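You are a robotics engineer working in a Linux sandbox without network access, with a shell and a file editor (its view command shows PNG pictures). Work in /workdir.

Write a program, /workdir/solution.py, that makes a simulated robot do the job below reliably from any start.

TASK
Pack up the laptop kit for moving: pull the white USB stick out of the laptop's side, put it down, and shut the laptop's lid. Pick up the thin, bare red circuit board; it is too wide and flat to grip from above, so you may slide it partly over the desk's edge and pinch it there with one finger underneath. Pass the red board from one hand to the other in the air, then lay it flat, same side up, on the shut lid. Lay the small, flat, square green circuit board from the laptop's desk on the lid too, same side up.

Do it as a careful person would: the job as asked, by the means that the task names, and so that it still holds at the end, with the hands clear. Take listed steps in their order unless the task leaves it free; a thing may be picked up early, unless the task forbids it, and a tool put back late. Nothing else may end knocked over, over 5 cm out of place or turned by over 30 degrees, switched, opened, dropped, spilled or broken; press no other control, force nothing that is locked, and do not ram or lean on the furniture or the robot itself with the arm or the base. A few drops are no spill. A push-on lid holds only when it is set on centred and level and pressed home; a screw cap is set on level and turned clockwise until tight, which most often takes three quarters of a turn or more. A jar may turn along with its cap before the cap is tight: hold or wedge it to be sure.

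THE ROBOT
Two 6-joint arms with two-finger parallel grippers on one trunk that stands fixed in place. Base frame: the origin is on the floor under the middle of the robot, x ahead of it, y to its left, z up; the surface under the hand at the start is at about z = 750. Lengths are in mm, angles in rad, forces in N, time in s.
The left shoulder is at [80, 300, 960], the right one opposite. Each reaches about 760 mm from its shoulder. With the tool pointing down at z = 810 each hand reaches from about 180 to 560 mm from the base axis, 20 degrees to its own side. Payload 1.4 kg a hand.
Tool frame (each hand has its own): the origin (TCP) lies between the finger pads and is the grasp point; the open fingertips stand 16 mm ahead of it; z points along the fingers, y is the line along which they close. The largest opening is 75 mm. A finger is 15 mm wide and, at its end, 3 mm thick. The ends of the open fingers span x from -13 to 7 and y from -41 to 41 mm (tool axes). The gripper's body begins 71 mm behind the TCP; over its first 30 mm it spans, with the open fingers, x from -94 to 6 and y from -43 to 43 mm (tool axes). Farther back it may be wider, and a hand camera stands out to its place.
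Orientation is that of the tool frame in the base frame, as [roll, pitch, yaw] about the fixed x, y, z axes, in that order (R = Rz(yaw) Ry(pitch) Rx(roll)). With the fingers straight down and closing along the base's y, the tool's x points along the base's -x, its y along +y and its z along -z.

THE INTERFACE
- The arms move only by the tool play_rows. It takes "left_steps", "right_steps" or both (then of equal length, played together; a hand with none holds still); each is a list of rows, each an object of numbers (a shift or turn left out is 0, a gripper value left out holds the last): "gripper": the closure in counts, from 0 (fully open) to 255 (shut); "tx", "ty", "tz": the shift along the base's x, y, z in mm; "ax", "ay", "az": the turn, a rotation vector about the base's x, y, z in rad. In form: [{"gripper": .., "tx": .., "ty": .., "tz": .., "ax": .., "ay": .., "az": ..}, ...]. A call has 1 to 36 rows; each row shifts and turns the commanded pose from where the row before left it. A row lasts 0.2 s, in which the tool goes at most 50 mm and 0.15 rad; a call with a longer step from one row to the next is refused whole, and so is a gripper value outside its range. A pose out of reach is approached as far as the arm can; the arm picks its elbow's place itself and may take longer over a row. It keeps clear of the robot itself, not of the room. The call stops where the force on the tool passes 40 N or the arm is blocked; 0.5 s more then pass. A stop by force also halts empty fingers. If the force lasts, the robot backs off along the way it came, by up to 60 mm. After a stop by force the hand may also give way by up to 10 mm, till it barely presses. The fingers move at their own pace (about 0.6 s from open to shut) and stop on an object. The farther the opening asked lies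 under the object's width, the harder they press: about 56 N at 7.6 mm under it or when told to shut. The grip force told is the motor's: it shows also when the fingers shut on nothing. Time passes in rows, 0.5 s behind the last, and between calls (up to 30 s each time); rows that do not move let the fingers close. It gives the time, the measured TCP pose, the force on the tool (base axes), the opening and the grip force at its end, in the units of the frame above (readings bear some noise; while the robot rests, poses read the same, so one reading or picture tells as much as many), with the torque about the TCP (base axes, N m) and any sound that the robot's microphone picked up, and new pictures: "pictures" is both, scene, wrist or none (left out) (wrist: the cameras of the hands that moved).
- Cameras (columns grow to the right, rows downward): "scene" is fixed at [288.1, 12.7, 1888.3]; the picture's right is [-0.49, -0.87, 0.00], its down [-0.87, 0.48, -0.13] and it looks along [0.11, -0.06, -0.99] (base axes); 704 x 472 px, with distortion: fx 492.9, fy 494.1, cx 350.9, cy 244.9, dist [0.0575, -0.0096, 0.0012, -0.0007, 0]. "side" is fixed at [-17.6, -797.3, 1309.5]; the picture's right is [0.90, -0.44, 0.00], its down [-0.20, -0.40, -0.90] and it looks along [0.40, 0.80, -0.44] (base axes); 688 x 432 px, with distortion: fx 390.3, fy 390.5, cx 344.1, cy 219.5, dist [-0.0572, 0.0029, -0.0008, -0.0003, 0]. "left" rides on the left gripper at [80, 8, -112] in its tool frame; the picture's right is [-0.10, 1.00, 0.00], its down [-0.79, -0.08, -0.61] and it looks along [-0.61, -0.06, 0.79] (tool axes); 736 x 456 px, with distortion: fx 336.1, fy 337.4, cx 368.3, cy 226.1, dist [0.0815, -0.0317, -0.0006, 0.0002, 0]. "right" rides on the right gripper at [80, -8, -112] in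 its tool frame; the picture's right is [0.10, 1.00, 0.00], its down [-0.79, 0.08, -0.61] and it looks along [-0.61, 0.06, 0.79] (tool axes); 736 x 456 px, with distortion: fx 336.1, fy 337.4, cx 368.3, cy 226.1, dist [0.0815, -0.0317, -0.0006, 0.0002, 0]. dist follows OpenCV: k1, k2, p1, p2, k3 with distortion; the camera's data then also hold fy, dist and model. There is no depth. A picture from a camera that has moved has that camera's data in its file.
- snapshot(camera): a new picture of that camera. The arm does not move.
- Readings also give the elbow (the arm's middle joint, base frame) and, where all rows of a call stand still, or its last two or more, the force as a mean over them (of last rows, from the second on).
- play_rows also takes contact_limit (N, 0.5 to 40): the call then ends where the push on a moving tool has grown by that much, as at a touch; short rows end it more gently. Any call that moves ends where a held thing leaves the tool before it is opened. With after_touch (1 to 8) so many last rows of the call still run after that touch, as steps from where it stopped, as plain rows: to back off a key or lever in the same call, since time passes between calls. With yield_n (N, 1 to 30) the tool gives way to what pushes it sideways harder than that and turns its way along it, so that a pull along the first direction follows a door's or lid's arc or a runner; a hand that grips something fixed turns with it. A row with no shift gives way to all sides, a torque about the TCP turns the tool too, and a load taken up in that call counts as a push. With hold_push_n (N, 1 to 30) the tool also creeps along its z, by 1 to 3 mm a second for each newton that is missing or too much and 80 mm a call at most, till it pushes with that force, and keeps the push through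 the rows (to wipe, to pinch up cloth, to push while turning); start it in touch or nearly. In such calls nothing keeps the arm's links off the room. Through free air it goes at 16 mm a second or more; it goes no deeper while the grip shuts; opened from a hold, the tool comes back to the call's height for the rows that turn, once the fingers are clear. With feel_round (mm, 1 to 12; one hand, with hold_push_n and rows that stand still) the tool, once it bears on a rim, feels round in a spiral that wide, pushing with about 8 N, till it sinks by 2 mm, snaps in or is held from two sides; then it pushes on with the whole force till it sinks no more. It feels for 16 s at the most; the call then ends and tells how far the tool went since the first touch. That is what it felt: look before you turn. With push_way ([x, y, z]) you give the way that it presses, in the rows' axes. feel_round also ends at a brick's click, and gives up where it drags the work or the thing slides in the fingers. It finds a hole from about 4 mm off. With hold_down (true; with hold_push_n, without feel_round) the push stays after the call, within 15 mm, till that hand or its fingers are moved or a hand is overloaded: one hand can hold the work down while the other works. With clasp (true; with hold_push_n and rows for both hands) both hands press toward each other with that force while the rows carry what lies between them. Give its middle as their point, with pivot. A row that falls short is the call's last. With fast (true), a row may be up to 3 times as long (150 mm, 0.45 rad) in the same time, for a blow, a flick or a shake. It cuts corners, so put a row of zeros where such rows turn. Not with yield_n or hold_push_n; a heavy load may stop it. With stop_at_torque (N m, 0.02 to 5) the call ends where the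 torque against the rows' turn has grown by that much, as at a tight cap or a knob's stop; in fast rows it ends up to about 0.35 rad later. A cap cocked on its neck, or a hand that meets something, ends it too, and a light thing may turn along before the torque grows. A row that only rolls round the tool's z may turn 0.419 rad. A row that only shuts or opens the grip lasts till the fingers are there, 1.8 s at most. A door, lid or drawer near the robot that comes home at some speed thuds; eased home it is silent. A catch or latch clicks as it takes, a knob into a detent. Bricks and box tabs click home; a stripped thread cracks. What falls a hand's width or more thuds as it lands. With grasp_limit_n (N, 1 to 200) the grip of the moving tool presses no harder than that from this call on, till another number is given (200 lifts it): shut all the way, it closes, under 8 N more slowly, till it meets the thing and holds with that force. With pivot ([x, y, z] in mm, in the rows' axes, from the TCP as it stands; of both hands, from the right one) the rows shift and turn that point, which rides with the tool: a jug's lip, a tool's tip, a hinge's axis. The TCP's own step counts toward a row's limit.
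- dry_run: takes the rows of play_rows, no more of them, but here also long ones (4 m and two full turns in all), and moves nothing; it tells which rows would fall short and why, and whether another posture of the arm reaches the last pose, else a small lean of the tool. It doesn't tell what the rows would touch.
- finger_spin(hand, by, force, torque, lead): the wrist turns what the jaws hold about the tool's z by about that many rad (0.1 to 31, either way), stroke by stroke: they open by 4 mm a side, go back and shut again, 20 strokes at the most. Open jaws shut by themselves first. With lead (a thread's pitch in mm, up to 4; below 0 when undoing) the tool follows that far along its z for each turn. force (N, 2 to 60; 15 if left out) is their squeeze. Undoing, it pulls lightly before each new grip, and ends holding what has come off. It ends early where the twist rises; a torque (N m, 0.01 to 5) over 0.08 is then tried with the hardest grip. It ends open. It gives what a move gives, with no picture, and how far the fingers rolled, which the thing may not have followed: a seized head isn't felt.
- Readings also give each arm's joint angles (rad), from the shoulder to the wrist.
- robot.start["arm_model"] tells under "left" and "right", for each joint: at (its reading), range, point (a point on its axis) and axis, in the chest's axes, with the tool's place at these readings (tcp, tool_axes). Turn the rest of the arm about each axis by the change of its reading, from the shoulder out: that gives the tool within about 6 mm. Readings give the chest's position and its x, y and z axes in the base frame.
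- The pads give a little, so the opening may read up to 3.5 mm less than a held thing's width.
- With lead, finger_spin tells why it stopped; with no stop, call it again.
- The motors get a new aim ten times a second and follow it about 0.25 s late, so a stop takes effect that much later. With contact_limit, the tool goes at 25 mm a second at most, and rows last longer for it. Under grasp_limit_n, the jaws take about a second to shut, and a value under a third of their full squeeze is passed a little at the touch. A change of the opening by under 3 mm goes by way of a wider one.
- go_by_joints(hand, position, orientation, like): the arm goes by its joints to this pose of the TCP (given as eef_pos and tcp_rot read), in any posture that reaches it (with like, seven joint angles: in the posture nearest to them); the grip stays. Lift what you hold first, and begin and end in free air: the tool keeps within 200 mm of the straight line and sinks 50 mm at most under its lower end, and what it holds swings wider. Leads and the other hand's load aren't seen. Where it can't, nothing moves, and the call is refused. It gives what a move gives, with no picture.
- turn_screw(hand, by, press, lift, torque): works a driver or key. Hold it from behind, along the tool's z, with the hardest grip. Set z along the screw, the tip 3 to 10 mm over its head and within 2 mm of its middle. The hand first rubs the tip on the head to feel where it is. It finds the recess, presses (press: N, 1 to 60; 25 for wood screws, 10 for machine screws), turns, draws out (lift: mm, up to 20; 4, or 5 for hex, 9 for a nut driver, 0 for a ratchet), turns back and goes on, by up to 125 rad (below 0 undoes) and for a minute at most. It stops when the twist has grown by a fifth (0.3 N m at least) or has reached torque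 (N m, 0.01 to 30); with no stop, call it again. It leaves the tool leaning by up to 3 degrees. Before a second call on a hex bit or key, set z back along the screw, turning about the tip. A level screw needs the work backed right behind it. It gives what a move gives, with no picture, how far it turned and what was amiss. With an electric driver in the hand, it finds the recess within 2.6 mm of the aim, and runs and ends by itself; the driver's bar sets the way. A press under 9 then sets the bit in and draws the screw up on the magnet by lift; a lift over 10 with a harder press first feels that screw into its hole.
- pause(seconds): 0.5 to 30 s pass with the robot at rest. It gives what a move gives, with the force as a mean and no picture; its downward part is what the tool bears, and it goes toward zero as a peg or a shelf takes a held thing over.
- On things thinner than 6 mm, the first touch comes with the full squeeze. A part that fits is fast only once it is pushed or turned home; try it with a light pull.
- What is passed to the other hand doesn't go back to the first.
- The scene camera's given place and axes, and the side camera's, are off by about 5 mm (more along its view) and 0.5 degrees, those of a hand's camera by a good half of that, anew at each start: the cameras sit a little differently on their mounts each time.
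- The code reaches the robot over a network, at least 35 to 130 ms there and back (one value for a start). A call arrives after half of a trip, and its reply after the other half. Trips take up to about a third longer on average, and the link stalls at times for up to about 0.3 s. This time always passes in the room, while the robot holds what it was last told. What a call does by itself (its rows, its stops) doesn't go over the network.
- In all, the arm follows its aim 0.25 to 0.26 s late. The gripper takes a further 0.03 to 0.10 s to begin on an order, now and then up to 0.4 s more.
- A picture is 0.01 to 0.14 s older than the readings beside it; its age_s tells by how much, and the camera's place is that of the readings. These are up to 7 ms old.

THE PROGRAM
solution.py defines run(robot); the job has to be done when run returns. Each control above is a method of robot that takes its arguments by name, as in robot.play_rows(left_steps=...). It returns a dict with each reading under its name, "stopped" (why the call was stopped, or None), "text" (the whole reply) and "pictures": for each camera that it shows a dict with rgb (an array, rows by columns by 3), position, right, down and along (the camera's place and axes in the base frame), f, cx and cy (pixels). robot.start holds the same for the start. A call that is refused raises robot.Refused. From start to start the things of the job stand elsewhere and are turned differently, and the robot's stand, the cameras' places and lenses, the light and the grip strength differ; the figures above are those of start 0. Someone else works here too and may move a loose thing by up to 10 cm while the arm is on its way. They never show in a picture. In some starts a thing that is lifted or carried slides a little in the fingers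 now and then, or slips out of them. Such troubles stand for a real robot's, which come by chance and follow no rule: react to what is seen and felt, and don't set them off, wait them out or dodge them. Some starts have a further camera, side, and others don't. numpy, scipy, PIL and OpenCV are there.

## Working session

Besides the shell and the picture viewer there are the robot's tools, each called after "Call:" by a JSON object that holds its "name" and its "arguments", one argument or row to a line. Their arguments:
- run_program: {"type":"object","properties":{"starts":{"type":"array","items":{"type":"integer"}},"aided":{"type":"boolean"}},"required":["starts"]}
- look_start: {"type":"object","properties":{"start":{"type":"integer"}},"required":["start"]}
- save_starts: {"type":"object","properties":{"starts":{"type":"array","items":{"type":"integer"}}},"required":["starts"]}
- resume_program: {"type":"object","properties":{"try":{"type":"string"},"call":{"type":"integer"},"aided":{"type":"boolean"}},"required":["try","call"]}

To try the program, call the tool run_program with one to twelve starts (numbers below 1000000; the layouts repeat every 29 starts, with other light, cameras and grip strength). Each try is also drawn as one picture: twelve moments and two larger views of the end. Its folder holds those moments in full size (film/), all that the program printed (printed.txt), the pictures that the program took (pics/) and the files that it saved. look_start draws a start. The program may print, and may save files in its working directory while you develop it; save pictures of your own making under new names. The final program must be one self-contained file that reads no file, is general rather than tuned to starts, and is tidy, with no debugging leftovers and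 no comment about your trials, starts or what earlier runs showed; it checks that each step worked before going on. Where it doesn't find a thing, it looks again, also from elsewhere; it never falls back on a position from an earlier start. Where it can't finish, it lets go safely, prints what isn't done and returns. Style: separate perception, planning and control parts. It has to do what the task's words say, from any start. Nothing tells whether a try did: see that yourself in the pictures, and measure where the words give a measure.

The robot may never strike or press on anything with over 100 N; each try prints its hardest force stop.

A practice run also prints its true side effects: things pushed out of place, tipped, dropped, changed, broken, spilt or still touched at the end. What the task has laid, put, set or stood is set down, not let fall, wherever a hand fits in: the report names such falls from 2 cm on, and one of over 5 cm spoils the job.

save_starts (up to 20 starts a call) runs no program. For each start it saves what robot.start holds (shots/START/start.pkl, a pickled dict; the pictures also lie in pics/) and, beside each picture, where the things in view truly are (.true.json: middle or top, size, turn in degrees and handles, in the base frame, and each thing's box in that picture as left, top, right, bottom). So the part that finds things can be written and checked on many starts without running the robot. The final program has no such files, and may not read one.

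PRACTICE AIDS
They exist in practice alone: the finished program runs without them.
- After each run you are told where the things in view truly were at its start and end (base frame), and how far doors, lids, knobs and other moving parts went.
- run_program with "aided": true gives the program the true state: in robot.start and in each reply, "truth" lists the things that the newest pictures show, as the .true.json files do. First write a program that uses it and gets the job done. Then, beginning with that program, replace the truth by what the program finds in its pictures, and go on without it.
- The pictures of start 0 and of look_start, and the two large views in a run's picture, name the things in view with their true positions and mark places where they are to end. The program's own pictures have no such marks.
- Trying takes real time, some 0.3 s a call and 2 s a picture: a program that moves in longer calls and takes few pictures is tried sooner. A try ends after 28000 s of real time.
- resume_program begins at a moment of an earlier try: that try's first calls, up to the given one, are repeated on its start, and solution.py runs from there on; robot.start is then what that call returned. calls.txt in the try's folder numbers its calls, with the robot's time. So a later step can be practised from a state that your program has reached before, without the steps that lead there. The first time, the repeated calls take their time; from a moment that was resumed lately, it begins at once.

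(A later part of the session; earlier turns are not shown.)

Call:
{"name": "run_program", "arguments": {
  "starts": [2013,2014,2015,2016,2017,2018,2019,2020,2021,2022,2023,2024]
}}

```text
start 2013: the program ran to its end; ended at 425 s after 226 calls; force stops 0; side effects: none; picture: runs/033_start2013/film.png
truly, at the start (base frame, mm): white usb stick middle [486.0, 249.0, 761.0], turned 3.0 degrees; laptop lid middle [661.0, 48.0, 890.0], turned to 109.0 degrees (shut 0.0, open 109.0); bare circuit board middle [316.0, -290.0, 753.0], turned 168.0 degrees; laptop middle [494.0, 27.0, 761.0], turned 3.0 degrees; control board middle [335.0, -402.0, 755.0], turned 76.0 degrees; mouse receiver middle [448.0, 228.0, 761.0], turned 3.0 degrees; phone lead middle [383.0, 391.0, 758.0]; programmer lead middle [540.0, -266.0, 753.0]; laptop charging plug middle [571.0, 234.0, 761.0], turned 3.0 degrees; upload key middle [574.0, 201.0, 773.0], slid to -0.0 (shut 0.0, open 1.0); phone lead plug middle [549.0, 475.0, 843.0], turned -28.0 degrees; mouse middle [590.0, -385.0, 769.0], turned 0.0 degrees; phone charger middle [549.0, 475.0, 806.0], turned -28.0 degrees; phone lead connector middle [625.0, 298.0, 753.0], turned -59.0 degrees; mouse wheel middle [621.0, -385.0, 773.0], turned to 0.0 degrees (shut 0.0, open 360.0); plain power strip middle [592.0, 451.0, 764.0], turned -28.0 degrees
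truly, at the end (base frame, mm): white usb stick middle [484.0, 289.0, 754.0], turned 3.0 degrees; laptop lid middle [495.0, 38.0, 779.0], turned to -0.0 degrees (shut 0.0, open 109.0); bare circuit board middle [471.0, 91.0, 785.0], turned -132.0 degrees; laptop middle [494.0, 27.0, 761.0], turned 3.0 degrees; control board middle [484.0, -63.0, 787.0], turned -87.0 degrees; phone lead middle [383.0, 391.0, 758.0]; mouse receiver middle [448.0, 228.0, 761.0], turned 3.0 degrees; programmer lead middle [540.0, -266.0, 753.0]; phone lead plug middle [549.0, 475.0, 843.0], turned -28.0 degrees; phone charger middle [549.0, 475.0, 806.0], turned -28.0 degrees; laptop charging plug middle [571.0, 234.0, 761.0], turned 3.0 degrees; mouse middle [590.0, -385.0, 769.0], turned 0.0 degrees; plain power strip middle [592.0, 451.0, 764.0], turned -28.0 degrees; mouse wheel middle [621.0, -385.0, 773.0], turned to 0.0 degrees (shut 0.0, open 360.0); phone lead connector middle [625.0, 298.0, 753.0], turned -59.0 degrees; chip programmer middle [635.0, -226.0, 756.0], turned -24.0 degrees
truly, parts that move: laptop lid turns from 0 (shut) to 109 (open) degrees: 109 at the start, -0 to 109.1 on the way, -0 at the end; upload key slides from 0 (shut) to 1 (open) mm: -0 at the start, -0 to -0 on the way, -0 at the end; mouse wheel turns from 0 (shut) to 360 (open) degrees: 0 at the start, 0 to 0 on the way, 0 at the end; laptop power key slides from 0 (shut) to 1 (open) mm: -0 at the start, -0 to -0 on the way, -0 at the end
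Trouble: the right hand cannot reach its place.
Trouble: the right hand cannot reach its place.
The right hand stays where it is: the right hand cannot reach its place.
The laptop kit is packed.

start 2014: the program ran to its end; ended at 286 s after 143 calls; force stops 0; side effects: none; picture: runs/033_start2014/film.png
truly, at the start (base frame, mm): white usb stick middle [486.0, 199.0, 761.0], turned 3.0 degrees; laptop lid middle [661.0, -2.0, 890.0], turned to 109.0 degrees (shut 0.0, open 109.0); bare circuit board middle [372.0, -294.0, 753.0], turned 153.0 degrees; laptop middle [494.0, -23.0, 761.0], turned 3.0 degrees; control board middle [442.0, -444.0, 755.0], turned -132.0 degrees; phone lead middle [383.0, 341.0, 758.0]; mouse receiver middle [448.0, 178.0, 761.0], turned 3.0 degrees; programmer lead middle [540.0, -316.0, 753.0]; phone lead plug middle [549.0, 425.0, 843.0], turned -28.0 degrees; phone charger middle [549.0, 425.0, 806.0], turned -28.0 degrees; laptop charging plug middle [571.0, 184.0, 761.0], turned 3.0 degrees; plain power strip middle [592.0, 401.0, 764.0], turned -28.0 degrees; upload key middle [574.0, 151.0, 773.0], slid to -0.0 (shut 0.0, open 1.0); mouse middle [590.0, -435.0, 769.0], turned 0.0 degrees; laptop power key middle [593.0, -164.0, 773.0], slid to -0.0 (shut 0.0, open 1.0); phone lead connector middle [625.0, 248.0, 753.0], turned -59.0 degrees
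truly, at the end (base frame, mm): white usb stick middle [482.0, 239.0, 754.0], turned 4.0 degrees; laptop lid middle [495.0, -12.0, 779.0], turned to -0.0 degrees (shut 0.0, open 109.0); bare circuit board middle [441.0, 40.0, 785.0], turned -132.0 degrees; laptop middle [494.0, -23.0, 761.0], turned 3.0 degrees; control board middle [454.0, -117.0, 787.0], turned 3.0 degrees; phone lead middle [383.0, 341.0, 758.0]; mouse receiver middle [448.0, 178.0, 761.0], turned 3.0 degrees; phone lead plug middle [549.0, 425.0, 843.0], turned -28.0 degrees; programmer lead middle [540.0, -316.0, 753.0]; phone charger middle [549.0, 425.0, 806.0], turned -28.0 degrees; plain power strip middle [592.0, 401.0, 764.0], turned -28.0 degrees; laptop charging plug middle [571.0, 184.0, 761.0], turned 3.0 degrees; mouse middle [590.0, -435.0, 769.0], turned 0.0 degrees; current sensor middle [255.0, 611.0, 754.0], turned 25.0 degrees; laptop power key middle [593.0, -164.0, 773.0], slid to -0.0 (shut 0.0, open 1.0); mouse wheel middle [621.0, -435.0, 773.0], turned to 0.0 degrees (shut 0.0, open 360.0)
truly, parts that move: laptop lid turns from 0 (shut) to 109 (open) degrees: 109 at the start, -0 to 109.1 on the way, -0 at the end; upload key slides from 0 (shut) to 1 (open) mm: -0 at the start, -0 to -0 on the way, -0 at the end; laptop power key slides from 0 (shut) to 1 (open) mm: -0 at the start, -0 to -0 on the way, -0 at the end; mouse wheel turns from 0 (shut) to 360 (open) degrees: 0 at the start, 0 to 0 on the way, 0 at the end
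The laptop kit is packed.

start 2015: the program ran to its end; ended at 335 s after 181 calls; force stops 0; side effects: none; picture: runs/033_start2015/film.png
truly, at the start (base frame, mm): white usb stick middle [486.0, 249.0, 761.0], turned 3.0 degrees; laptop lid middle [661.0, 48.0, 890.0], turned to 109.0 degrees (shut 0.0, open 109.0); bare circuit board middle [331.0, -272.0, 753.0], turned -135.0 degrees; laptop middle [494.0, 27.0, 761.0], turned 3.0 degrees; control board middle [298.0, -403.0, 755.0], turned -113.0 degrees; mouse receiver middle [448.0, 228.0, 761.0], turned 3.0 degrees; phone lead middle [383.0, 391.0, 758.0]; programmer lead middle [540.0, -266.0, 753.0]; laptop charging plug middle [571.0, 234.0, 761.0], turned 3.0 degrees; upload key middle [574.0, 201.0, 773.0], slid to -0.0 (shut 0.0, open 1.0); phone lead plug middle [549.0, 475.0, 843.0], turned -28.0 degrees; mouse middle [590.0, -385.0, 769.0], turned 0.0 degrees; phone charger middle [549.0, 475.0, 806.0], turned -28.0 degrees; phone lead connector middle [625.0, 298.0, 753.0], turned -59.0 degrees; mouse wheel middle [621.0, -385.0, 773.0], turned to 0.0 degrees (shut 0.0, open 360.0); plain power strip middle [592.0, 451.0, 764.0], turned -28.0 degrees
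truly, at the end (base frame, mm): white usb stick middle [484.0, 292.0, 754.0], turned 3.0 degrees; laptop lid middle [495.0, 38.0, 779.0], turned to -0.0 degrees (shut 0.0, open 109.0); bare circuit board middle [472.0, 91.0, 785.0], turned -132.0 degrees; laptop middle [494.0, 27.0, 761.0], turned 3.0 degrees; control board middle [454.0, -68.0, 787.0], turned 138.0 degrees; phone lead middle [383.0, 391.0, 758.0]; mouse receiver middle [448.0, 228.0, 761.0], turned 3.0 degrees; programmer lead middle [540.0, -266.0, 753.0]; phone lead plug middle [549.0, 475.0, 843.0], turned -28.0 degrees; phone charger middle [549.0, 475.0, 806.0], turned -28.0 degrees; laptop charging plug middle [571.0, 234.0, 761.0], turned 3.0 degrees; mouse middle [590.0, -385.0, 769.0], turned 0.0 degrees; plain power strip middle [592.0, 451.0, 764.0], turned -28.0 degrees; phone lead connector middle [625.0, 298.0, 753.0], turned -59.0 degrees; chip programmer middle [635.0, -226.0, 756.0], turned -24.0 degrees; laptop charging lead middle [671.0, 336.0, 770.0]
truly, parts that move: laptop lid turns from 0 (shut) to 109 (open) degrees: 109 at the start, -0 to 109.1 on the way, -0 at the end; upload key slides from 0 (shut) to 1 (open) mm: -0 at the start, -0 to -0 on the way, -0 at the end; mouse wheel turns from 0 (shut) to 360 (open) degrees: 0 at the start, 0 to 0 on the way, 0 at the end; laptop power key slides from 0 (shut) to 1 (open) mm: -0 at the start, -0 to -0 on the way, -0 at the end
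Trouble: the red board is not where it should be.
The laptop kit is packed.

start 2016: the program ran to its end; ended at 356 s after 195 calls; force stops 0; side effects: none; picture: runs/033_start2016/film.png
truly, at the start (base frame, mm): white usb stick middle [436.0, 249.0, 761.0], turned 3.0 degrees; laptop lid middle [611.0, 48.0, 890.0], turned to 109.0 degrees (shut 0.0, open 109.0); bare circuit board middle [292.0, -363.0, 753.0], turned 169.0 degrees; laptop middle [444.0, 27.0, 761.0], turned 3.0 degrees; control board middle [408.0, -404.0, 755.0], turned 84.0 degrees; mouse receiver middle [398.0, 228.0, 761.0], turned 3.0 degrees; programmer lead middle [490.0, -266.0, 753.0]; phone lead middle [333.0, 391.0, 758.0]; laptop charging plug middle [521.0, 234.0, 761.0], turned 3.0 degrees; upload key middle [524.0, 201.0, 773.0], slid to -0.0 (shut 0.0, open 1.0); mouse middle [540.0, -385.0, 769.0], turned 0.0 degrees; phone lead plug middle [499.0, 475.0, 843.0], turned -28.0 degrees; phone charger middle [499.0, 475.0, 806.0], turned -28.0 degrees; phone lead connector middle [575.0, 298.0, 753.0], turned -59.0 degrees; chip programmer middle [585.0, -226.0, 756.0], turned -24.0 degrees; plain power strip middle [542.0, 451.0, 764.0], turned -28.0 degrees
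truly, at the end (base frame, mm): white usb stick middle [434.0, 292.0, 754.0], turned 3.0 degrees; laptop lid middle [445.0, 38.0, 779.0], turned to -0.0 degrees (shut 0.0, open 109.0); bare circuit board middle [389.0, 134.0, 785.0], turned -177.0 degrees; laptop middle [444.0, 27.0, 761.0], turned 3.0 degrees; control board middle [402.0, -22.0, 787.0], turned 3.0 degrees; phone lead middle [333.0, 391.0, 758.0]; mouse receiver middle [398.0, 228.0, 761.0], turned 3.0 degrees; programmer lead middle [490.0, -266.0, 753.0]; phone lead plug middle [499.0, 475.0, 843.0], turned -28.0 degrees; phone charger middle [499.0, 475.0, 806.0], turned -28.0 degrees; laptop charging plug middle [521.0, 234.0, 761.0], turned 3.0 degrees; mouse middle [540.0, -385.0, 769.0], turned 0.0 degrees; mouse wheel middle [571.0, -385.0, 773.0], turned to 0.0 degrees (shut 0.0, open 360.0); plain power strip middle [542.0, 451.0, 764.0], turned -28.0 degrees; phone lead connector middle [575.0, 298.0, 753.0], turned -59.0 degrees; chip programmer middle [585.0, -226.0, 756.0], turned -24.0 degrees
truly, parts that move: laptop lid turns from 0 (shut) to 109 (open) degrees: 109 at the start, -0 to 109.1 on the way, -0 at the end; upload key slides from 0 (shut) to 1 (open) mm: -0 at the start, -0 to -0 on the way, -0 at the end; laptop power key slides from 0 (shut) to 1 (open) mm: -0 at the start, -0 to -0 on the way, -0 at the end; mouse wheel turns from 0 (shut) to 360 (open) degrees: 0 at the start, 0 to 0 on the way, 0 at the end
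Trouble: the red board has moved.
Trouble: the red board has moved.
Trouble: the red board has moved.
The laptop kit is packed.

start 2017: the program ran to its end; ended at 318 s after 169 calls; force stops 0; side effects: none; picture: runs/033_start2017/film.png
truly, at the start (base frame, mm): white usb stick middle [436.0, 249.0, 761.0], turned 3.0 degrees; laptop lid middle [611.0, 48.0, 890.0], turned to 109.0 degrees (shut 0.0, open 109.0); bare circuit board middle [329.0, -285.0, 753.0], turned 63.0 degrees; laptop middle [444.0, 27.0, 761.0], turned 3.0 degrees; control board middle [281.0, -408.0, 755.0], turned -15.0 degrees; mouse receiver middle [398.0, 228.0, 761.0], turned 3.0 degrees; programmer lead middle [490.0, -266.0, 753.0]; phone lead middle [333.0, 391.0, 758.0]; laptop charging plug middle [521.0, 234.0, 761.0], turned 3.0 degrees; upload key middle [524.0, 201.0, 773.0], slid to -0.0 (shut 0.0, open 1.0); mouse middle [540.0, -385.0, 769.0], turned 0.0 degrees; phone lead plug middle [499.0, 475.0, 843.0], turned -28.0 degrees; phone charger middle [499.0, 475.0, 806.0], turned -28.0 degrees; phone lead connector middle [575.0, 298.0, 753.0], turned -59.0 degrees; chip programmer middle [585.0, -226.0, 756.0], turned -24.0 degrees; plain power strip middle [542.0, 451.0, 764.0], turned -28.0 degrees
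truly, at the end (base frame, mm): white usb stick middle [432.0, 292.0, 754.0], turned 4.0 degrees; laptop lid middle [445.0, 38.0, 779.0], turned to -0.0 degrees (shut 0.0, open 109.0); bare circuit board middle [393.0, 90.0, 785.0], turned 3.0 degrees; laptop middle [444.0, 27.0, 761.0], turned 3.0 degrees; control board middle [400.0, -24.0, 787.0], turned 3.0 degrees; phone lead middle [333.0, 391.0, 758.0]; mouse receiver middle [398.0, 228.0, 761.0], turned 3.0 degrees; programmer lead middle [490.0, -266.0, 753.0]; phone lead plug middle [499.0, 475.0, 843.0], turned -28.0 degrees; phone charger middle [499.0, 475.0, 806.0], turned -28.0 degrees; laptop charging plug middle [521.0, 234.0, 761.0], turned 3.0 degrees; mouse middle [540.0, -385.0, 769.0], turned 0.0 degrees; plain power strip middle [542.0, 451.0, 764.0], turned -28.0 degrees; phone lead connector middle [575.0, 298.0, 753.0], turned -59.0 degrees; chip programmer middle [585.0, -226.0, 756.0], turned -24.0 degrees; laptop charging lead middle [621.0, 336.0, 770.0]
truly, parts that move: laptop lid turns from 0 (shut) to 109 (open) degrees: 109 at the start, -0 to 109.1 on the way, -0 at the end; upload key slides from 0 (shut) to 1 (open) mm: -0 at the start, -0 to -0 on the way, -0 at the end; laptop power key slides from 0 (shut) to 1 (open) mm: -0 at the start, -0 to -0 on the way, -0 at the end; mouse wheel turns from 0 (shut) to 360 (open) degrees: 0 at the start, 0 to 0 on the way, 0 at the end
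The laptop kit is packed.

start 2018: the program ran to its end; ended at 280 s after 143 calls; force stops 0; side effects: none; picture: runs/033_start2018/film.png
truly, at the start (base frame, mm): white usb stick middle [436.0, 249.0, 761.0], turned 3.0 degrees; laptop lid middle [611.0, 48.0, 890.0], turned to 109.0 degrees (shut 0.0, open 109.0); bare circuit board middle [257.0, -273.0, 753.0], turned 17.0 degrees; laptop middle [444.0, 27.0, 761.0], turned 3.0 degrees; control board middle [383.0, -256.0, 755.0], turned -110.0 degrees; mouse receiver middle [398.0, 228.0, 761.0], turned 3.0 degrees; programmer lead middle [490.0, -266.0, 753.0]; phone lead middle [333.0, 391.0, 758.0]; laptop charging plug middle [521.0, 234.0, 761.0], turned 3.0 degrees; upload key middle [524.0, 201.0, 773.0], slid to -0.0 (shut 0.0, open 1.0); mouse middle [540.0, -385.0, 769.0], turned 0.0 degrees; phone lead plug middle [499.0, 475.0, 843.0], turned -28.0 degrees; phone charger middle [499.0, 475.0, 806.0], turned -28.0 degrees; phone lead connector middle [575.0, 298.0, 753.0], turned -59.0 degrees; chip programmer middle [585.0, -226.0, 756.0], turned -24.0 degrees; plain power strip middle [542.0, 451.0, 764.0], turned -28.0 degrees
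truly, at the end (base frame, mm): white usb stick middle [435.0, 291.0, 754.0], turned 4.0 degrees; laptop lid middle [445.0, 38.0, 779.0], turned to -0.0 degrees (shut 0.0, open 109.0); bare circuit board middle [391.0, 134.0, 785.0], turned 3.0 degrees; laptop middle [444.0, 27.0, 761.0], turned 3.0 degrees; control board middle [400.0, -22.0, 787.0], turned -177.0 degrees; phone lead middle [333.0, 391.0, 758.0]; mouse receiver middle [398.0, 228.0, 761.0], turned 3.0 degrees; programmer lead middle [490.0, -266.0, 753.0]; phone charger middle [499.0, 475.0, 806.0], turned -28.0 degrees; laptop charging plug middle [521.0, 234.0, 761.0], turned 3.0 degrees; mouse middle [540.0, -385.0, 769.0], turned 0.0 degrees; plain power strip middle [542.0, 451.0, 764.0], turned -28.0 degrees; mouse wheel middle [571.0, -385.0, 773.0], turned to 0.0 degrees (shut 0.0, open 360.0); phone lead connector middle [575.0, 298.0, 753.0], turned -59.0 degrees; chip programmer middle [585.0, -226.0, 756.0], turned -24.0 degrees; laptop charging lead middle [621.0, 336.0, 770.0]
truly, parts that move: laptop lid turns from 0 (shut) to 109 (open) degrees: 109 at the start, -0 to 109.1 on the way, -0 at the end; upload key slides from 0 (shut) to 1 (open) mm: -0 at the start, -0 to -0 on the way, -0 at the end; laptop power key slides from 0 (shut) to 1 (open) mm: -0 at the start, -0 to -0 on the way, -0 at the end; mouse wheel turns from 0 (shut) to 360 (open) degrees: 0 at the start, 0 to 0 on the way, 0 at the end
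The laptop kit is packed.

start 2019: the program ran to its end; ended at 317 s after 160 calls; force stops 0; side effects: none; picture: runs/033_start2019/film.png
truly, at the start (base frame, mm): white usb stick middle [436.0, 199.0, 761.0], turned 3.0 degrees; laptop lid middle [611.0, -2.0, 890.0], turned to 109.0 degrees (shut 0.0, open 109.0); bare circuit board middle [357.0, -414.0, 753.0], turned 43.0 degrees; laptop middle [444.0, -23.0, 761.0], turned 3.0 degrees; control board middle [247.0, -391.0, 755.0], turned -25.0 degrees; phone lead middle [333.0, 341.0, 758.0]; programmer lead middle [490.0, -316.0, 753.0]; phone lead plug middle [499.0, 425.0, 843.0], turned -28.0 degrees; mouse receiver middle [398.0, 178.0, 761.0], turned 3.0 degrees; phone charger middle [499.0, 425.0, 806.0], turned -28.0 degrees; laptop charging plug middle [521.0, 184.0, 761.0], turned 3.0 degrees; plain power strip middle [542.0, 401.0, 764.0], turned -28.0 degrees; upload key middle [524.0, 151.0, 773.0], slid to -0.0 (shut 0.0, open 1.0); phone lead connector middle [575.0, 248.0, 753.0], turned -59.0 degrees; laptop power key middle [543.0, -164.0, 773.0], slid to -0.0 (shut 0.0, open 1.0); chip programmer middle [585.0, -276.0, 756.0], turned -24.0 degrees
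truly, at the end (base frame, mm): white usb stick middle [431.0, 238.0, 754.0], turned 4.0 degrees; laptop lid middle [445.0, -11.0, 779.0], turned to -0.0 degrees (shut 0.0, open 109.0); bare circuit board middle [390.0, 83.0, 785.0], turned -177.0 degrees; laptop middle [444.0, -22.0, 761.0], turned 3.0 degrees; control board middle [430.0, -73.0, 787.0], turned 3.0 degrees; phone lead middle [333.0, 341.0, 758.0]; phone lead plug middle [499.0, 425.0, 843.0], turned -28.0 degrees; phone charger middle [499.0, 425.0, 806.0], turned -28.0 degrees; programmer lead middle [490.0, -315.0, 753.0]; mouse receiver middle [398.0, 179.0, 761.0], turned 3.0 degrees; plain power strip middle [542.0, 401.0, 764.0], turned -28.0 degrees; mouse middle [540.0, -435.0, 769.0], turned 0.0 degrees; laptop charging plug middle [521.0, 185.0, 761.0], turned 3.0 degrees; mouse wheel middle [571.0, -435.0, 773.0], turned to 0.0 degrees (shut 0.0, open 360.0); phone lead connector middle [575.0, 248.0, 753.0], turned -59.0 degrees; chip programmer middle [585.0, -276.0, 756.0], turned -24.0 degrees
truly, parts that move: laptop lid turns from 0 (shut) to 109 (open) degrees: 109 at the start, -0 to 109.1 on the way, -0 at the end; upload key slides from 0 (shut) to 1 (open) mm: -0 at the start, -0 to -0 on the way, -0 at the end; laptop power key slides from 0 (shut) to 1 (open) mm: -0 at the start, -0 to -0 on the way, -0 at the end; mouse wheel turns from 0 (shut) to 360 (open) degrees: 0 at the start, 0 to 0 on the way, 0 at the end
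The laptop kit is packed.

start 2020: the program ran to its end; ended at 319 s after 160 calls; force stops 0; side effects: none; picture: runs/033_start2020/film.png
truly, at the start (base frame, mm): white usb stick middle [486.0, 199.0, 761.0], turned 3.0 degrees; laptop lid middle [661.0, -2.0, 890.0], turned to 109.0 degrees (shut 0.0, open 109.0); bare circuit board middle [420.0, -332.0, 753.0], turned -96.0 degrees; laptop middle [494.0, -23.0, 761.0], turned 3.0 degrees; control board middle [292.0, -410.0, 755.0], turned -43.0 degrees; phone lead middle [383.0, 341.0, 758.0]; mouse receiver middle [448.0, 178.0, 761.0], turned 3.0 degrees; programmer lead middle [540.0, -316.0, 753.0]; phone lead plug middle [549.0, 425.0, 843.0], turned -28.0 degrees; phone charger middle [549.0, 425.0, 806.0], turned -28.0 degrees; laptop charging plug middle [571.0, 184.0, 761.0], turned 3.0 degrees; plain power strip middle [592.0, 401.0, 764.0], turned -28.0 degrees; upload key middle [574.0, 151.0, 773.0], slid to -0.0 (shut 0.0, open 1.0); laptop power key middle [593.0, -164.0, 773.0], slid to -0.0 (shut 0.0, open 1.0); mouse middle [590.0, -435.0, 769.0], turned 0.0 degrees; chip programmer middle [635.0, -276.0, 756.0], turned -24.0 degrees
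truly, at the end (base frame, mm): white usb stick middle [481.0, 239.0, 754.0], turned 4.0 degrees; laptop lid middle [495.0, -12.0, 779.0], turned to -0.0 degrees (shut 0.0, open 109.0); bare circuit board middle [439.0, 81.0, 785.0], turned -132.0 degrees; laptop middle [494.0, -23.0, 761.0], turned 3.0 degrees; control board middle [449.0, -71.0, 787.0], turned 3.0 degrees; phone lead middle [383.0, 341.0, 758.0]; mouse receiver middle [448.0, 178.0, 761.0], turned 3.0 degrees; phone lead plug middle [549.0, 425.0, 843.0], turned -28.0 degrees; phone charger middle [549.0, 425.0, 806.0], turned -28.0 degrees; programmer lead middle [540.0, -316.0, 753.0]; plain power strip middle [592.0, 401.0, 764.0], turned -28.0 degrees; laptop charging plug middle [571.0, 184.0, 761.0], turned 3.0 degrees; mouse middle [590.0, -435.0, 769.0], turned 0.0 degrees; current sensor middle [255.0, 611.0, 754.0], turned 25.0 degrees; laptop power key middle [593.0, -164.0, 773.0], slid to -0.0 (shut 0.0, open 1.0); phone lead connector middle [625.0, 248.0, 753.0], turned -59.0 degrees
truly, parts that move: laptop lid turns from 0 (shut) to 109 (open) degrees: 109 at the start, -0 to 109.1 on the way, -0 at the end; upload key slides from 0 (shut) to 1 (open) mm: -0 at the start, -0 to -0 on the way, -0 at the end; laptop power key slides from 0 (shut) to 1 (open) mm: -0 at the start, -0 to -0 on the way, -0 at the end
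The laptop kit is packed.

start 2021: the program ran to its end; ended at 306 s after 166 calls; force stops 0; side effects: none; picture: runs/033_start2021/film.png
truly, at the start (base frame, mm): white usb stick middle [486.0, 249.0, 761.0], turned 3.0 degrees; laptop lid middle [661.0, 48.0, 890.0], turned to 109.0 degrees (shut 0.0, open 109.0); bare circuit board middle [343.0, -247.0, 753.0], turned 63.0 degrees; laptop middle [494.0, 27.0, 761.0], turned 3.0 degrees; control board middle [347.0, -382.0, 755.0], turned -134.0 degrees; mouse receiver middle [448.0, 228.0, 761.0], turned 3.0 degrees; phone lead middle [383.0, 391.0, 758.0]; programmer lead middle [540.0, -266.0, 753.0]; laptop charging plug middle [571.0, 234.0, 761.0], turned 3.0 degrees; upload key middle [574.0, 201.0, 773.0], slid to -0.0 (shut 0.0, open 1.0); phone lead plug middle [549.0, 475.0, 843.0], turned -28.0 degrees; mouse middle [590.0, -385.0, 769.0], turned 0.0 degrees; phone charger middle [549.0, 475.0, 806.0], turned -28.0 degrees; phone lead connector middle [625.0, 298.0, 753.0], turned -59.0 degrees; plain power strip middle [592.0, 451.0, 764.0], turned -28.0 degrees; chip programmer middle [635.0, -226.0, 756.0], turned -24.0 degrees
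truly, at the end (base frame, mm): white usb stick middle [486.0, 289.0, 754.0], turned 4.0 degrees; laptop lid middle [495.0, 38.0, 779.0], turned to -0.0 degrees (shut 0.0, open 109.0); bare circuit board middle [443.0, 88.0, 785.0], turned 3.0 degrees; laptop middle [494.0, 27.0, 761.0], turned 3.0 degrees; control board middle [453.0, -23.0, 787.0], turned 138.0 degrees; phone lead middle [383.0, 391.0, 758.0]; mouse receiver middle [448.0, 228.0, 761.0], turned 3.0 degrees; programmer lead middle [540.0, -266.0, 753.0]; phone lead plug middle [549.0, 475.0, 843.0], turned -28.0 degrees; phone charger middle [549.0, 475.0, 806.0], turned -28.0 degrees; laptop charging plug middle [571.0, 234.0, 761.0], turned 3.0 degrees; mouse middle [590.0, -385.0, 769.0], turned 0.0 degrees; plain power strip middle [592.0, 451.0, 764.0], turned -28.0 degrees; phone lead connector middle [625.0, 298.0, 753.0], turned -59.0 degrees; chip programmer middle [635.0, -226.0, 756.0], turned -24.0 degrees; laptop mains plug middle [669.0, 414.0, 803.0], turned -28.0 degrees
truly, parts that move: laptop lid turns from 0 (shut) to 109 (open) degrees: 109 at the start, -0 to 109.1 on the way, -0 at the end; upload key slides from 0 (shut) to 1 (open) mm: -0 at the start, -0 to -0 on the way, -0 at the end; laptop power key slides from 0 (shut) to 1 (open) mm: -0 at the start, -0 to -0 on the way, -0 at the end; mouse wheel turns from 0 (shut) to 360 (open) degrees: 0 at the start, 0 to 0 on the way, 0 at the end
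The laptop kit is packed.

start 2022: the program ran to its end; ended at 304 s after 155 calls; force stops 0; side effects: none; picture: runs/033_start2022/film.png
truly, at the start (base frame, mm): white usb stick middle [436.0, 299.0, 761.0], turned 3.0 degrees; laptop lid middle [611.0, 98.0, 890.0], turned to 109.0 degrees (shut 0.0, open 109.0); bare circuit board middle [251.0, -227.0, 753.0], turned -89.0 degrees; laptop middle [444.0, 77.0, 761.0], turned 3.0 degrees; control board middle [346.0, -309.0, 755.0], turned -14.0 degrees; mouse receiver middle [398.0, 278.0, 761.0], turned 3.0 degrees; laptop charging plug middle [521.0, 284.0, 761.0], turned 3.0 degrees; upload key middle [524.0, 251.0, 773.0], slid to -0.0 (shut 0.0, open 1.0); programmer lead middle [490.0, -216.0, 753.0]; mouse middle [540.0, -335.0, 769.0], turned 0.0 degrees; phone lead middle [333.0, 441.0, 758.0]; mouse wheel middle [571.0, -335.0, 773.0], turned to 0.0 degrees (shut 0.0, open 360.0); phone lead connector middle [575.0, 348.0, 753.0], turned -59.0 degrees; phone lead plug middle [499.0, 525.0, 843.0], turned -28.0 degrees; phone charger middle [499.0, 525.0, 806.0], turned -28.0 degrees; chip programmer middle [585.0, -176.0, 756.0], turned -24.0 degrees
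truly, at the end (base frame, mm): white usb stick middle [434.0, 339.0, 754.0], turned 4.0 degrees; laptop lid middle [445.0, 88.0, 779.0], turned to -0.0 degrees (shut 0.0, open 109.0); bare circuit board middle [423.0, 141.0, 785.0], turned 3.0 degrees; laptop middle [444.0, 77.0, 761.0], turned 3.0 degrees; control board middle [404.0, -16.0, 787.0], turned 3.0 degrees; mouse receiver middle [398.0, 278.0, 761.0], turned 3.0 degrees; phone lead middle [333.0, 441.0, 758.0]; laptop charging plug middle [521.0, 284.0, 761.0], turned 3.0 degrees; programmer lead middle [490.0, -216.0, 753.0]; mouse middle [540.0, -335.0, 769.0], turned 0.0 degrees; phone lead plug middle [499.0, 525.0, 843.0], turned -28.0 degrees; mouse wheel middle [571.0, -335.0, 773.0], turned to 0.0 degrees (shut 0.0, open 360.0); phone charger middle [499.0, 525.0, 806.0], turned -28.0 degrees; phone lead connector middle [575.0, 348.0, 753.0], turned -59.0 degrees; plain power strip middle [542.0, 501.0, 764.0], turned -28.0 degrees; laptop charging lead middle [621.0, 386.0, 770.0]
truly, parts that move: laptop lid turns from 0 (shut) to 109 (open) degrees: 109 at the start, -0 to 109.1 on the way, -0 at the end; upload key slides from 0 (shut) to 1 (open) mm: -0 at the start, -0 to -0 on the way, -0 at the end; mouse wheel turns from 0 (shut) to 360 (open) degrees: 0 at the start, 0 to 0 on the way, 0 at the end; laptop power key slides from 0 (shut) to 1 (open) mm: -0 at the start, -0 to -0 on the way, -0 at the end
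The laptop kit is packed.

start 2023: the program ran to its end; ended at 314 s after 176 calls; force stops 0; side effects: none; picture: runs/033_start2023/film.png
truly, at the start (base frame, mm): white usb stick middle [486.0, 249.0, 761.0], turned 3.0 degrees; laptop lid middle [661.0, 48.0, 890.0], turned to 109.0 degrees (shut 0.0, open 109.0); bare circuit board middle [303.0, -272.0, 753.0], turned -5.0 degrees; laptop middle [494.0, 27.0, 761.0], turned 3.0 degrees; control board middle [290.0, -377.0, 755.0], turned -16.0 degrees; mouse receiver middle [448.0, 228.0, 761.0], turned 3.0 degrees; phone lead middle [383.0, 391.0, 758.0]; programmer lead middle [540.0, -266.0, 753.0]; laptop charging plug middle [571.0, 234.0, 761.0], turned 3.0 degrees; upload key middle [574.0, 201.0, 773.0], slid to -0.0 (shut 0.0, open 1.0); phone lead plug middle [549.0, 475.0, 843.0], turned -28.0 degrees; mouse middle [590.0, -385.0, 769.0], turned 0.0 degrees; phone charger middle [549.0, 475.0, 806.0], turned -28.0 degrees; phone lead connector middle [625.0, 298.0, 753.0], turned -59.0 degrees; mouse wheel middle [621.0, -385.0, 773.0], turned to 0.0 degrees (shut 0.0, open 360.0); plain power strip middle [592.0, 451.0, 764.0], turned -28.0 degrees
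truly, at the end (base frame, mm): white usb stick middle [483.0, 290.0, 754.0], turned 4.0 degrees; laptop lid middle [495.0, 38.0, 779.0], turned to -0.0 degrees (shut 0.0, open 109.0); bare circuit board middle [472.0, 91.0, 785.0], turned 3.0 degrees; laptop middle [494.0, 27.0, 761.0], turned 3.0 degrees; control board middle [454.0, -66.0, 787.0], turned 3.0 degrees; phone lead middle [383.0, 391.0, 758.0]; mouse receiver middle [448.0, 228.0, 761.0], turned 3.0 degrees; programmer lead middle [540.0, -266.0, 753.0]; phone lead plug middle [549.0, 475.0, 843.0], turned -28.0 degrees; phone charger middle [549.0, 475.0, 806.0], turned -28.0 degrees; laptop charging plug middle [571.0, 234.0, 761.0], turned 3.0 degrees; mouse middle [590.0, -385.0, 769.0], turned 0.0 degrees; plain power strip middle [592.0, 451.0, 764.0], turned -28.0 degrees; phone lead connector middle [625.0, 298.0, 753.0], turned -59.0 degrees; chip programmer middle [635.0, -226.0, 756.0], turned -24.0 degrees; laptop mains plug middle [669.0, 414.0, 803.0], turned -28.0 degrees
truly, parts that move: laptop lid turns from 0 (shut) to 109 (open) degrees: 109 at the start, -0 to 109.2 on the way, -0 at the end; upload key slides from 0 (shut) to 1 (open) mm: -0 at the start, -0 to -0 on the way, -0 at the end; mouse wheel turns from 0 (shut) to 360 (open) degrees: 0 at the start, 0 to 0 on the way, 0 at the end; laptop power key slides from 0 (shut) to 1 (open) mm: -0 at the start, -0 to -0 on the way, -0 at the end
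The laptop kit is packed.

start 2024: the program ran to its end; ended at 338 s after 177 calls; force stops 0; side effects: none; picture: runs/033_start2024/film.png
truly, at the start (base frame, mm): white usb stick middle [436.0, 249.0, 761.0], turned 3.0 degrees; laptop lid middle [611.0, 48.0, 890.0], turned to 109.0 degrees (shut 0.0, open 109.0); bare circuit board middle [348.0, -338.0, 753.0], turned 90.0 degrees; laptop middle [444.0, 27.0, 761.0], turned 3.0 degrees; control board middle [255.0, -290.0, 755.0], turned 92.0 degrees; mouse receiver middle [398.0, 228.0, 761.0], turned 3.0 degrees; programmer lead middle [490.0, -266.0, 753.0]; phone lead middle [333.0, 391.0, 758.0]; laptop charging plug middle [521.0, 234.0, 761.0], turned 3.0 degrees; upload key middle [524.0, 201.0, 773.0], slid to -0.0 (shut 0.0, open 1.0); mouse middle [540.0, -385.0, 769.0], turned 0.0 degrees; phone lead plug middle [499.0, 475.0, 843.0], turned -28.0 degrees; phone charger middle [499.0, 475.0, 806.0], turned -28.0 degrees; phone lead connector middle [575.0, 298.0, 753.0], turned -59.0 degrees; plain power strip middle [542.0, 451.0, 764.0], turned -28.0 degrees; chip programmer middle [585.0, -226.0, 756.0], turned -24.0 degrees
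truly, at the end (base frame, mm): white usb stick middle [434.0, 290.0, 754.0], turned 4.0 degrees; laptop lid middle [445.0, 38.0, 779.0], turned to -0.0 degrees (shut 0.0, open 109.0); bare circuit board middle [426.0, 93.0, 785.0], turned 4.0 degrees; laptop middle [444.0, 27.0, 761.0], turned 3.0 degrees; control board middle [433.0, -22.0, 787.0], turned -177.0 degrees; phone lead middle [333.0, 391.0, 758.0]; mouse receiver middle [398.0, 228.0, 761.0], turned 3.0 degrees; programmer lead middle [490.0, -266.0, 753.0]; phone lead plug middle [499.0, 475.0, 843.0], turned -28.0 degrees; phone charger middle [499.0, 475.0, 806.0], turned -28.0 degrees; laptop charging plug middle [521.0, 234.0, 761.0], turned 3.0 degrees; mouse middle [540.0, -385.0, 769.0], turned 0.0 degrees; upload key middle [524.0, 201.0, 773.0], slid to -0.0 (shut 0.0, open 1.0); mouse wheel middle [571.0, -385.0, 773.0], turned to 0.0 degrees (shut 0.0, open 360.0); plain power strip middle [542.0, 451.0, 764.0], turned -28.0 degrees; phone lead connector middle [575.0, 298.0, 753.0], turned -59.0 degrees
truly, parts that move: laptop lid turns from 0 (shut) to 109 (open) degrees: 109 at the start, -0 to 109.1 on the way, -0 at the end; upload key slides from 0 (shut) to 1 (open) mm: -0 at the start, -0 to -0 on the way, -0 at the end; laptop power key slides from 0 (shut) to 1 (open) mm: -0 at the start, -0 to -0 on the way, -0 at the end; mouse wheel turns from 0 (shut) to 360 (open) degrees: 0 at the start, 0 to 0 on the way, 0 at the end
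Trouble: the red board is not where it should be.
The laptop kit is packed.
```

View /workdir/runs/033_start2013/film.png

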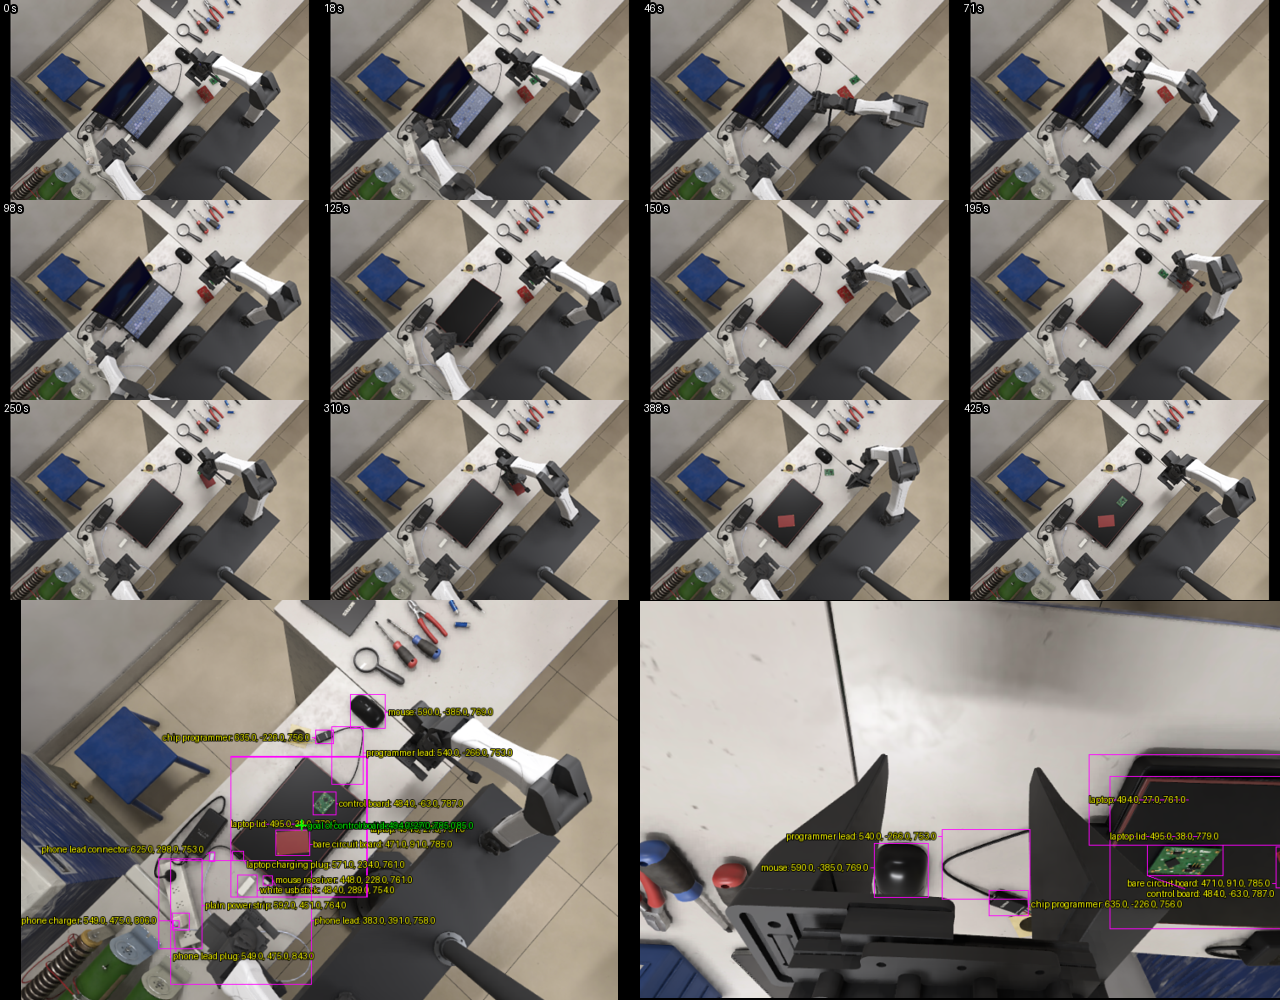

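```bash
cd /workdir && ls runs/033_start2013 && cat runs/033_start2013/printed.txt && tail -n 100 runs/033_start2013/calls.txt | cut -c1-220
```

```text
calls.txt
film
film.png
pics
printed.txt
solution.py
Trouble: the right hand cannot reach its place.
Trouble: the right hand cannot reach its place.
The right hand stays where it is: the right hand cannot reach its place.
The laptop kit is packed.
127 240.0 s play_rows
128 241.7 s play_rows
129 242.5 s play_rows
130 246.7 s play_rows
131 248.6 s play_rows
132 249.8 s play_rows
133 250.5 s play_rows
134 251.3 s play_rows
135 257.9 s play_rows
136 259.9 s play_rows
137 261.1 s play_rows
138 261.8 s go_by_joints
139 264.1 s play_rows
140 264.9 s play_rows
141 266.8 s play_rows
142 267.6 s play_rows
143 269.3 s play_rows
144 270.1 s play_rows
145 272.7 s play_rows
146 276.4 s play_rows
147 277.1 s play_rows
148 278.4 s play_rows
149 280.1 s play_rows
150 281.7 s play_rows
151 289.6 s play_rows
152 292.2 s play_rows
153 293.8 s play_rows
154 294.7 s play_rows
155 296.5 s play_rows
156 297.7 s play_rows
157 298.5 s play_rows
158 299.2 s play_rows
159 300.1 s play_rows
160 302.4 s play_rows
161 303.2 s play_rows
162 304.9 s play_rows
163 306.6 s play_rows
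164 308.2 s play_rows
165 309.2 s play_rows
166 310.2 s play_rows
167 313.4 s play_rows
168 314.4 s play_rows
169 319.4 s play_rows
170 320.2 s play_rows
171 320.9 s play_rows
172 322.5 s play_rows
173 323.5 s play_rows
174 325.3 s play_rows
175 326.4 s play_rows
176 327.2 s play_rows
177 328.0 s play_rows
178 330.2 s play_rows
179 336.9 s play_rows
180 337.7 s play_rows
181 340.3 s play_rows
182 341.5 s play_rows
183 344.1 s play_rows
184 346.9 s play_rows
185 351.8 s play_rows
186 352.6 s play_rows
187 357.3 s play_rows
188 358.1 s play_rows
189 360.4 s play_rows
190 362.2 s play_rows
191 363.8 s play_rows
192 367.4 s play_rows
193 368.3 s play_rows
194 369.3 s play_rows
195 371.3 s play_rows
196 378.1 s play_rows
197 379.7 s play_rows
198 380.5 s play_rows
199 382.2 s play_rows
200 383.4 s play_rows
201 384.2 s play_rows
202 385.0 s play_rows
203 387.9 s play_rows
204 388.9 s play_rows
205 394.5 s play_rows
206 395.3 s play_rows
207 397.3 s play_rows
208 398.0 s play_rows
209 399.7 s play_rows
210 400.5 s play_rows
211 401.6 s play_rows
212 404.1 s play_rows
213 404.9 s play_rows
214 406.2 s play_rows
215 407.8 s play_rows
216 409.1 s play_rows
217 414.9 s play_rows
218 416.5 s play_rows
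219 417.5 s play_rows
220 419.2 s play_rows
221 420.6 s play_rows
222 421.4 s play_rows
223 422.2 s play_rows
224 425.2 s play_rows
225 425.2 s snapshot
226 425.3 s snapshot
```

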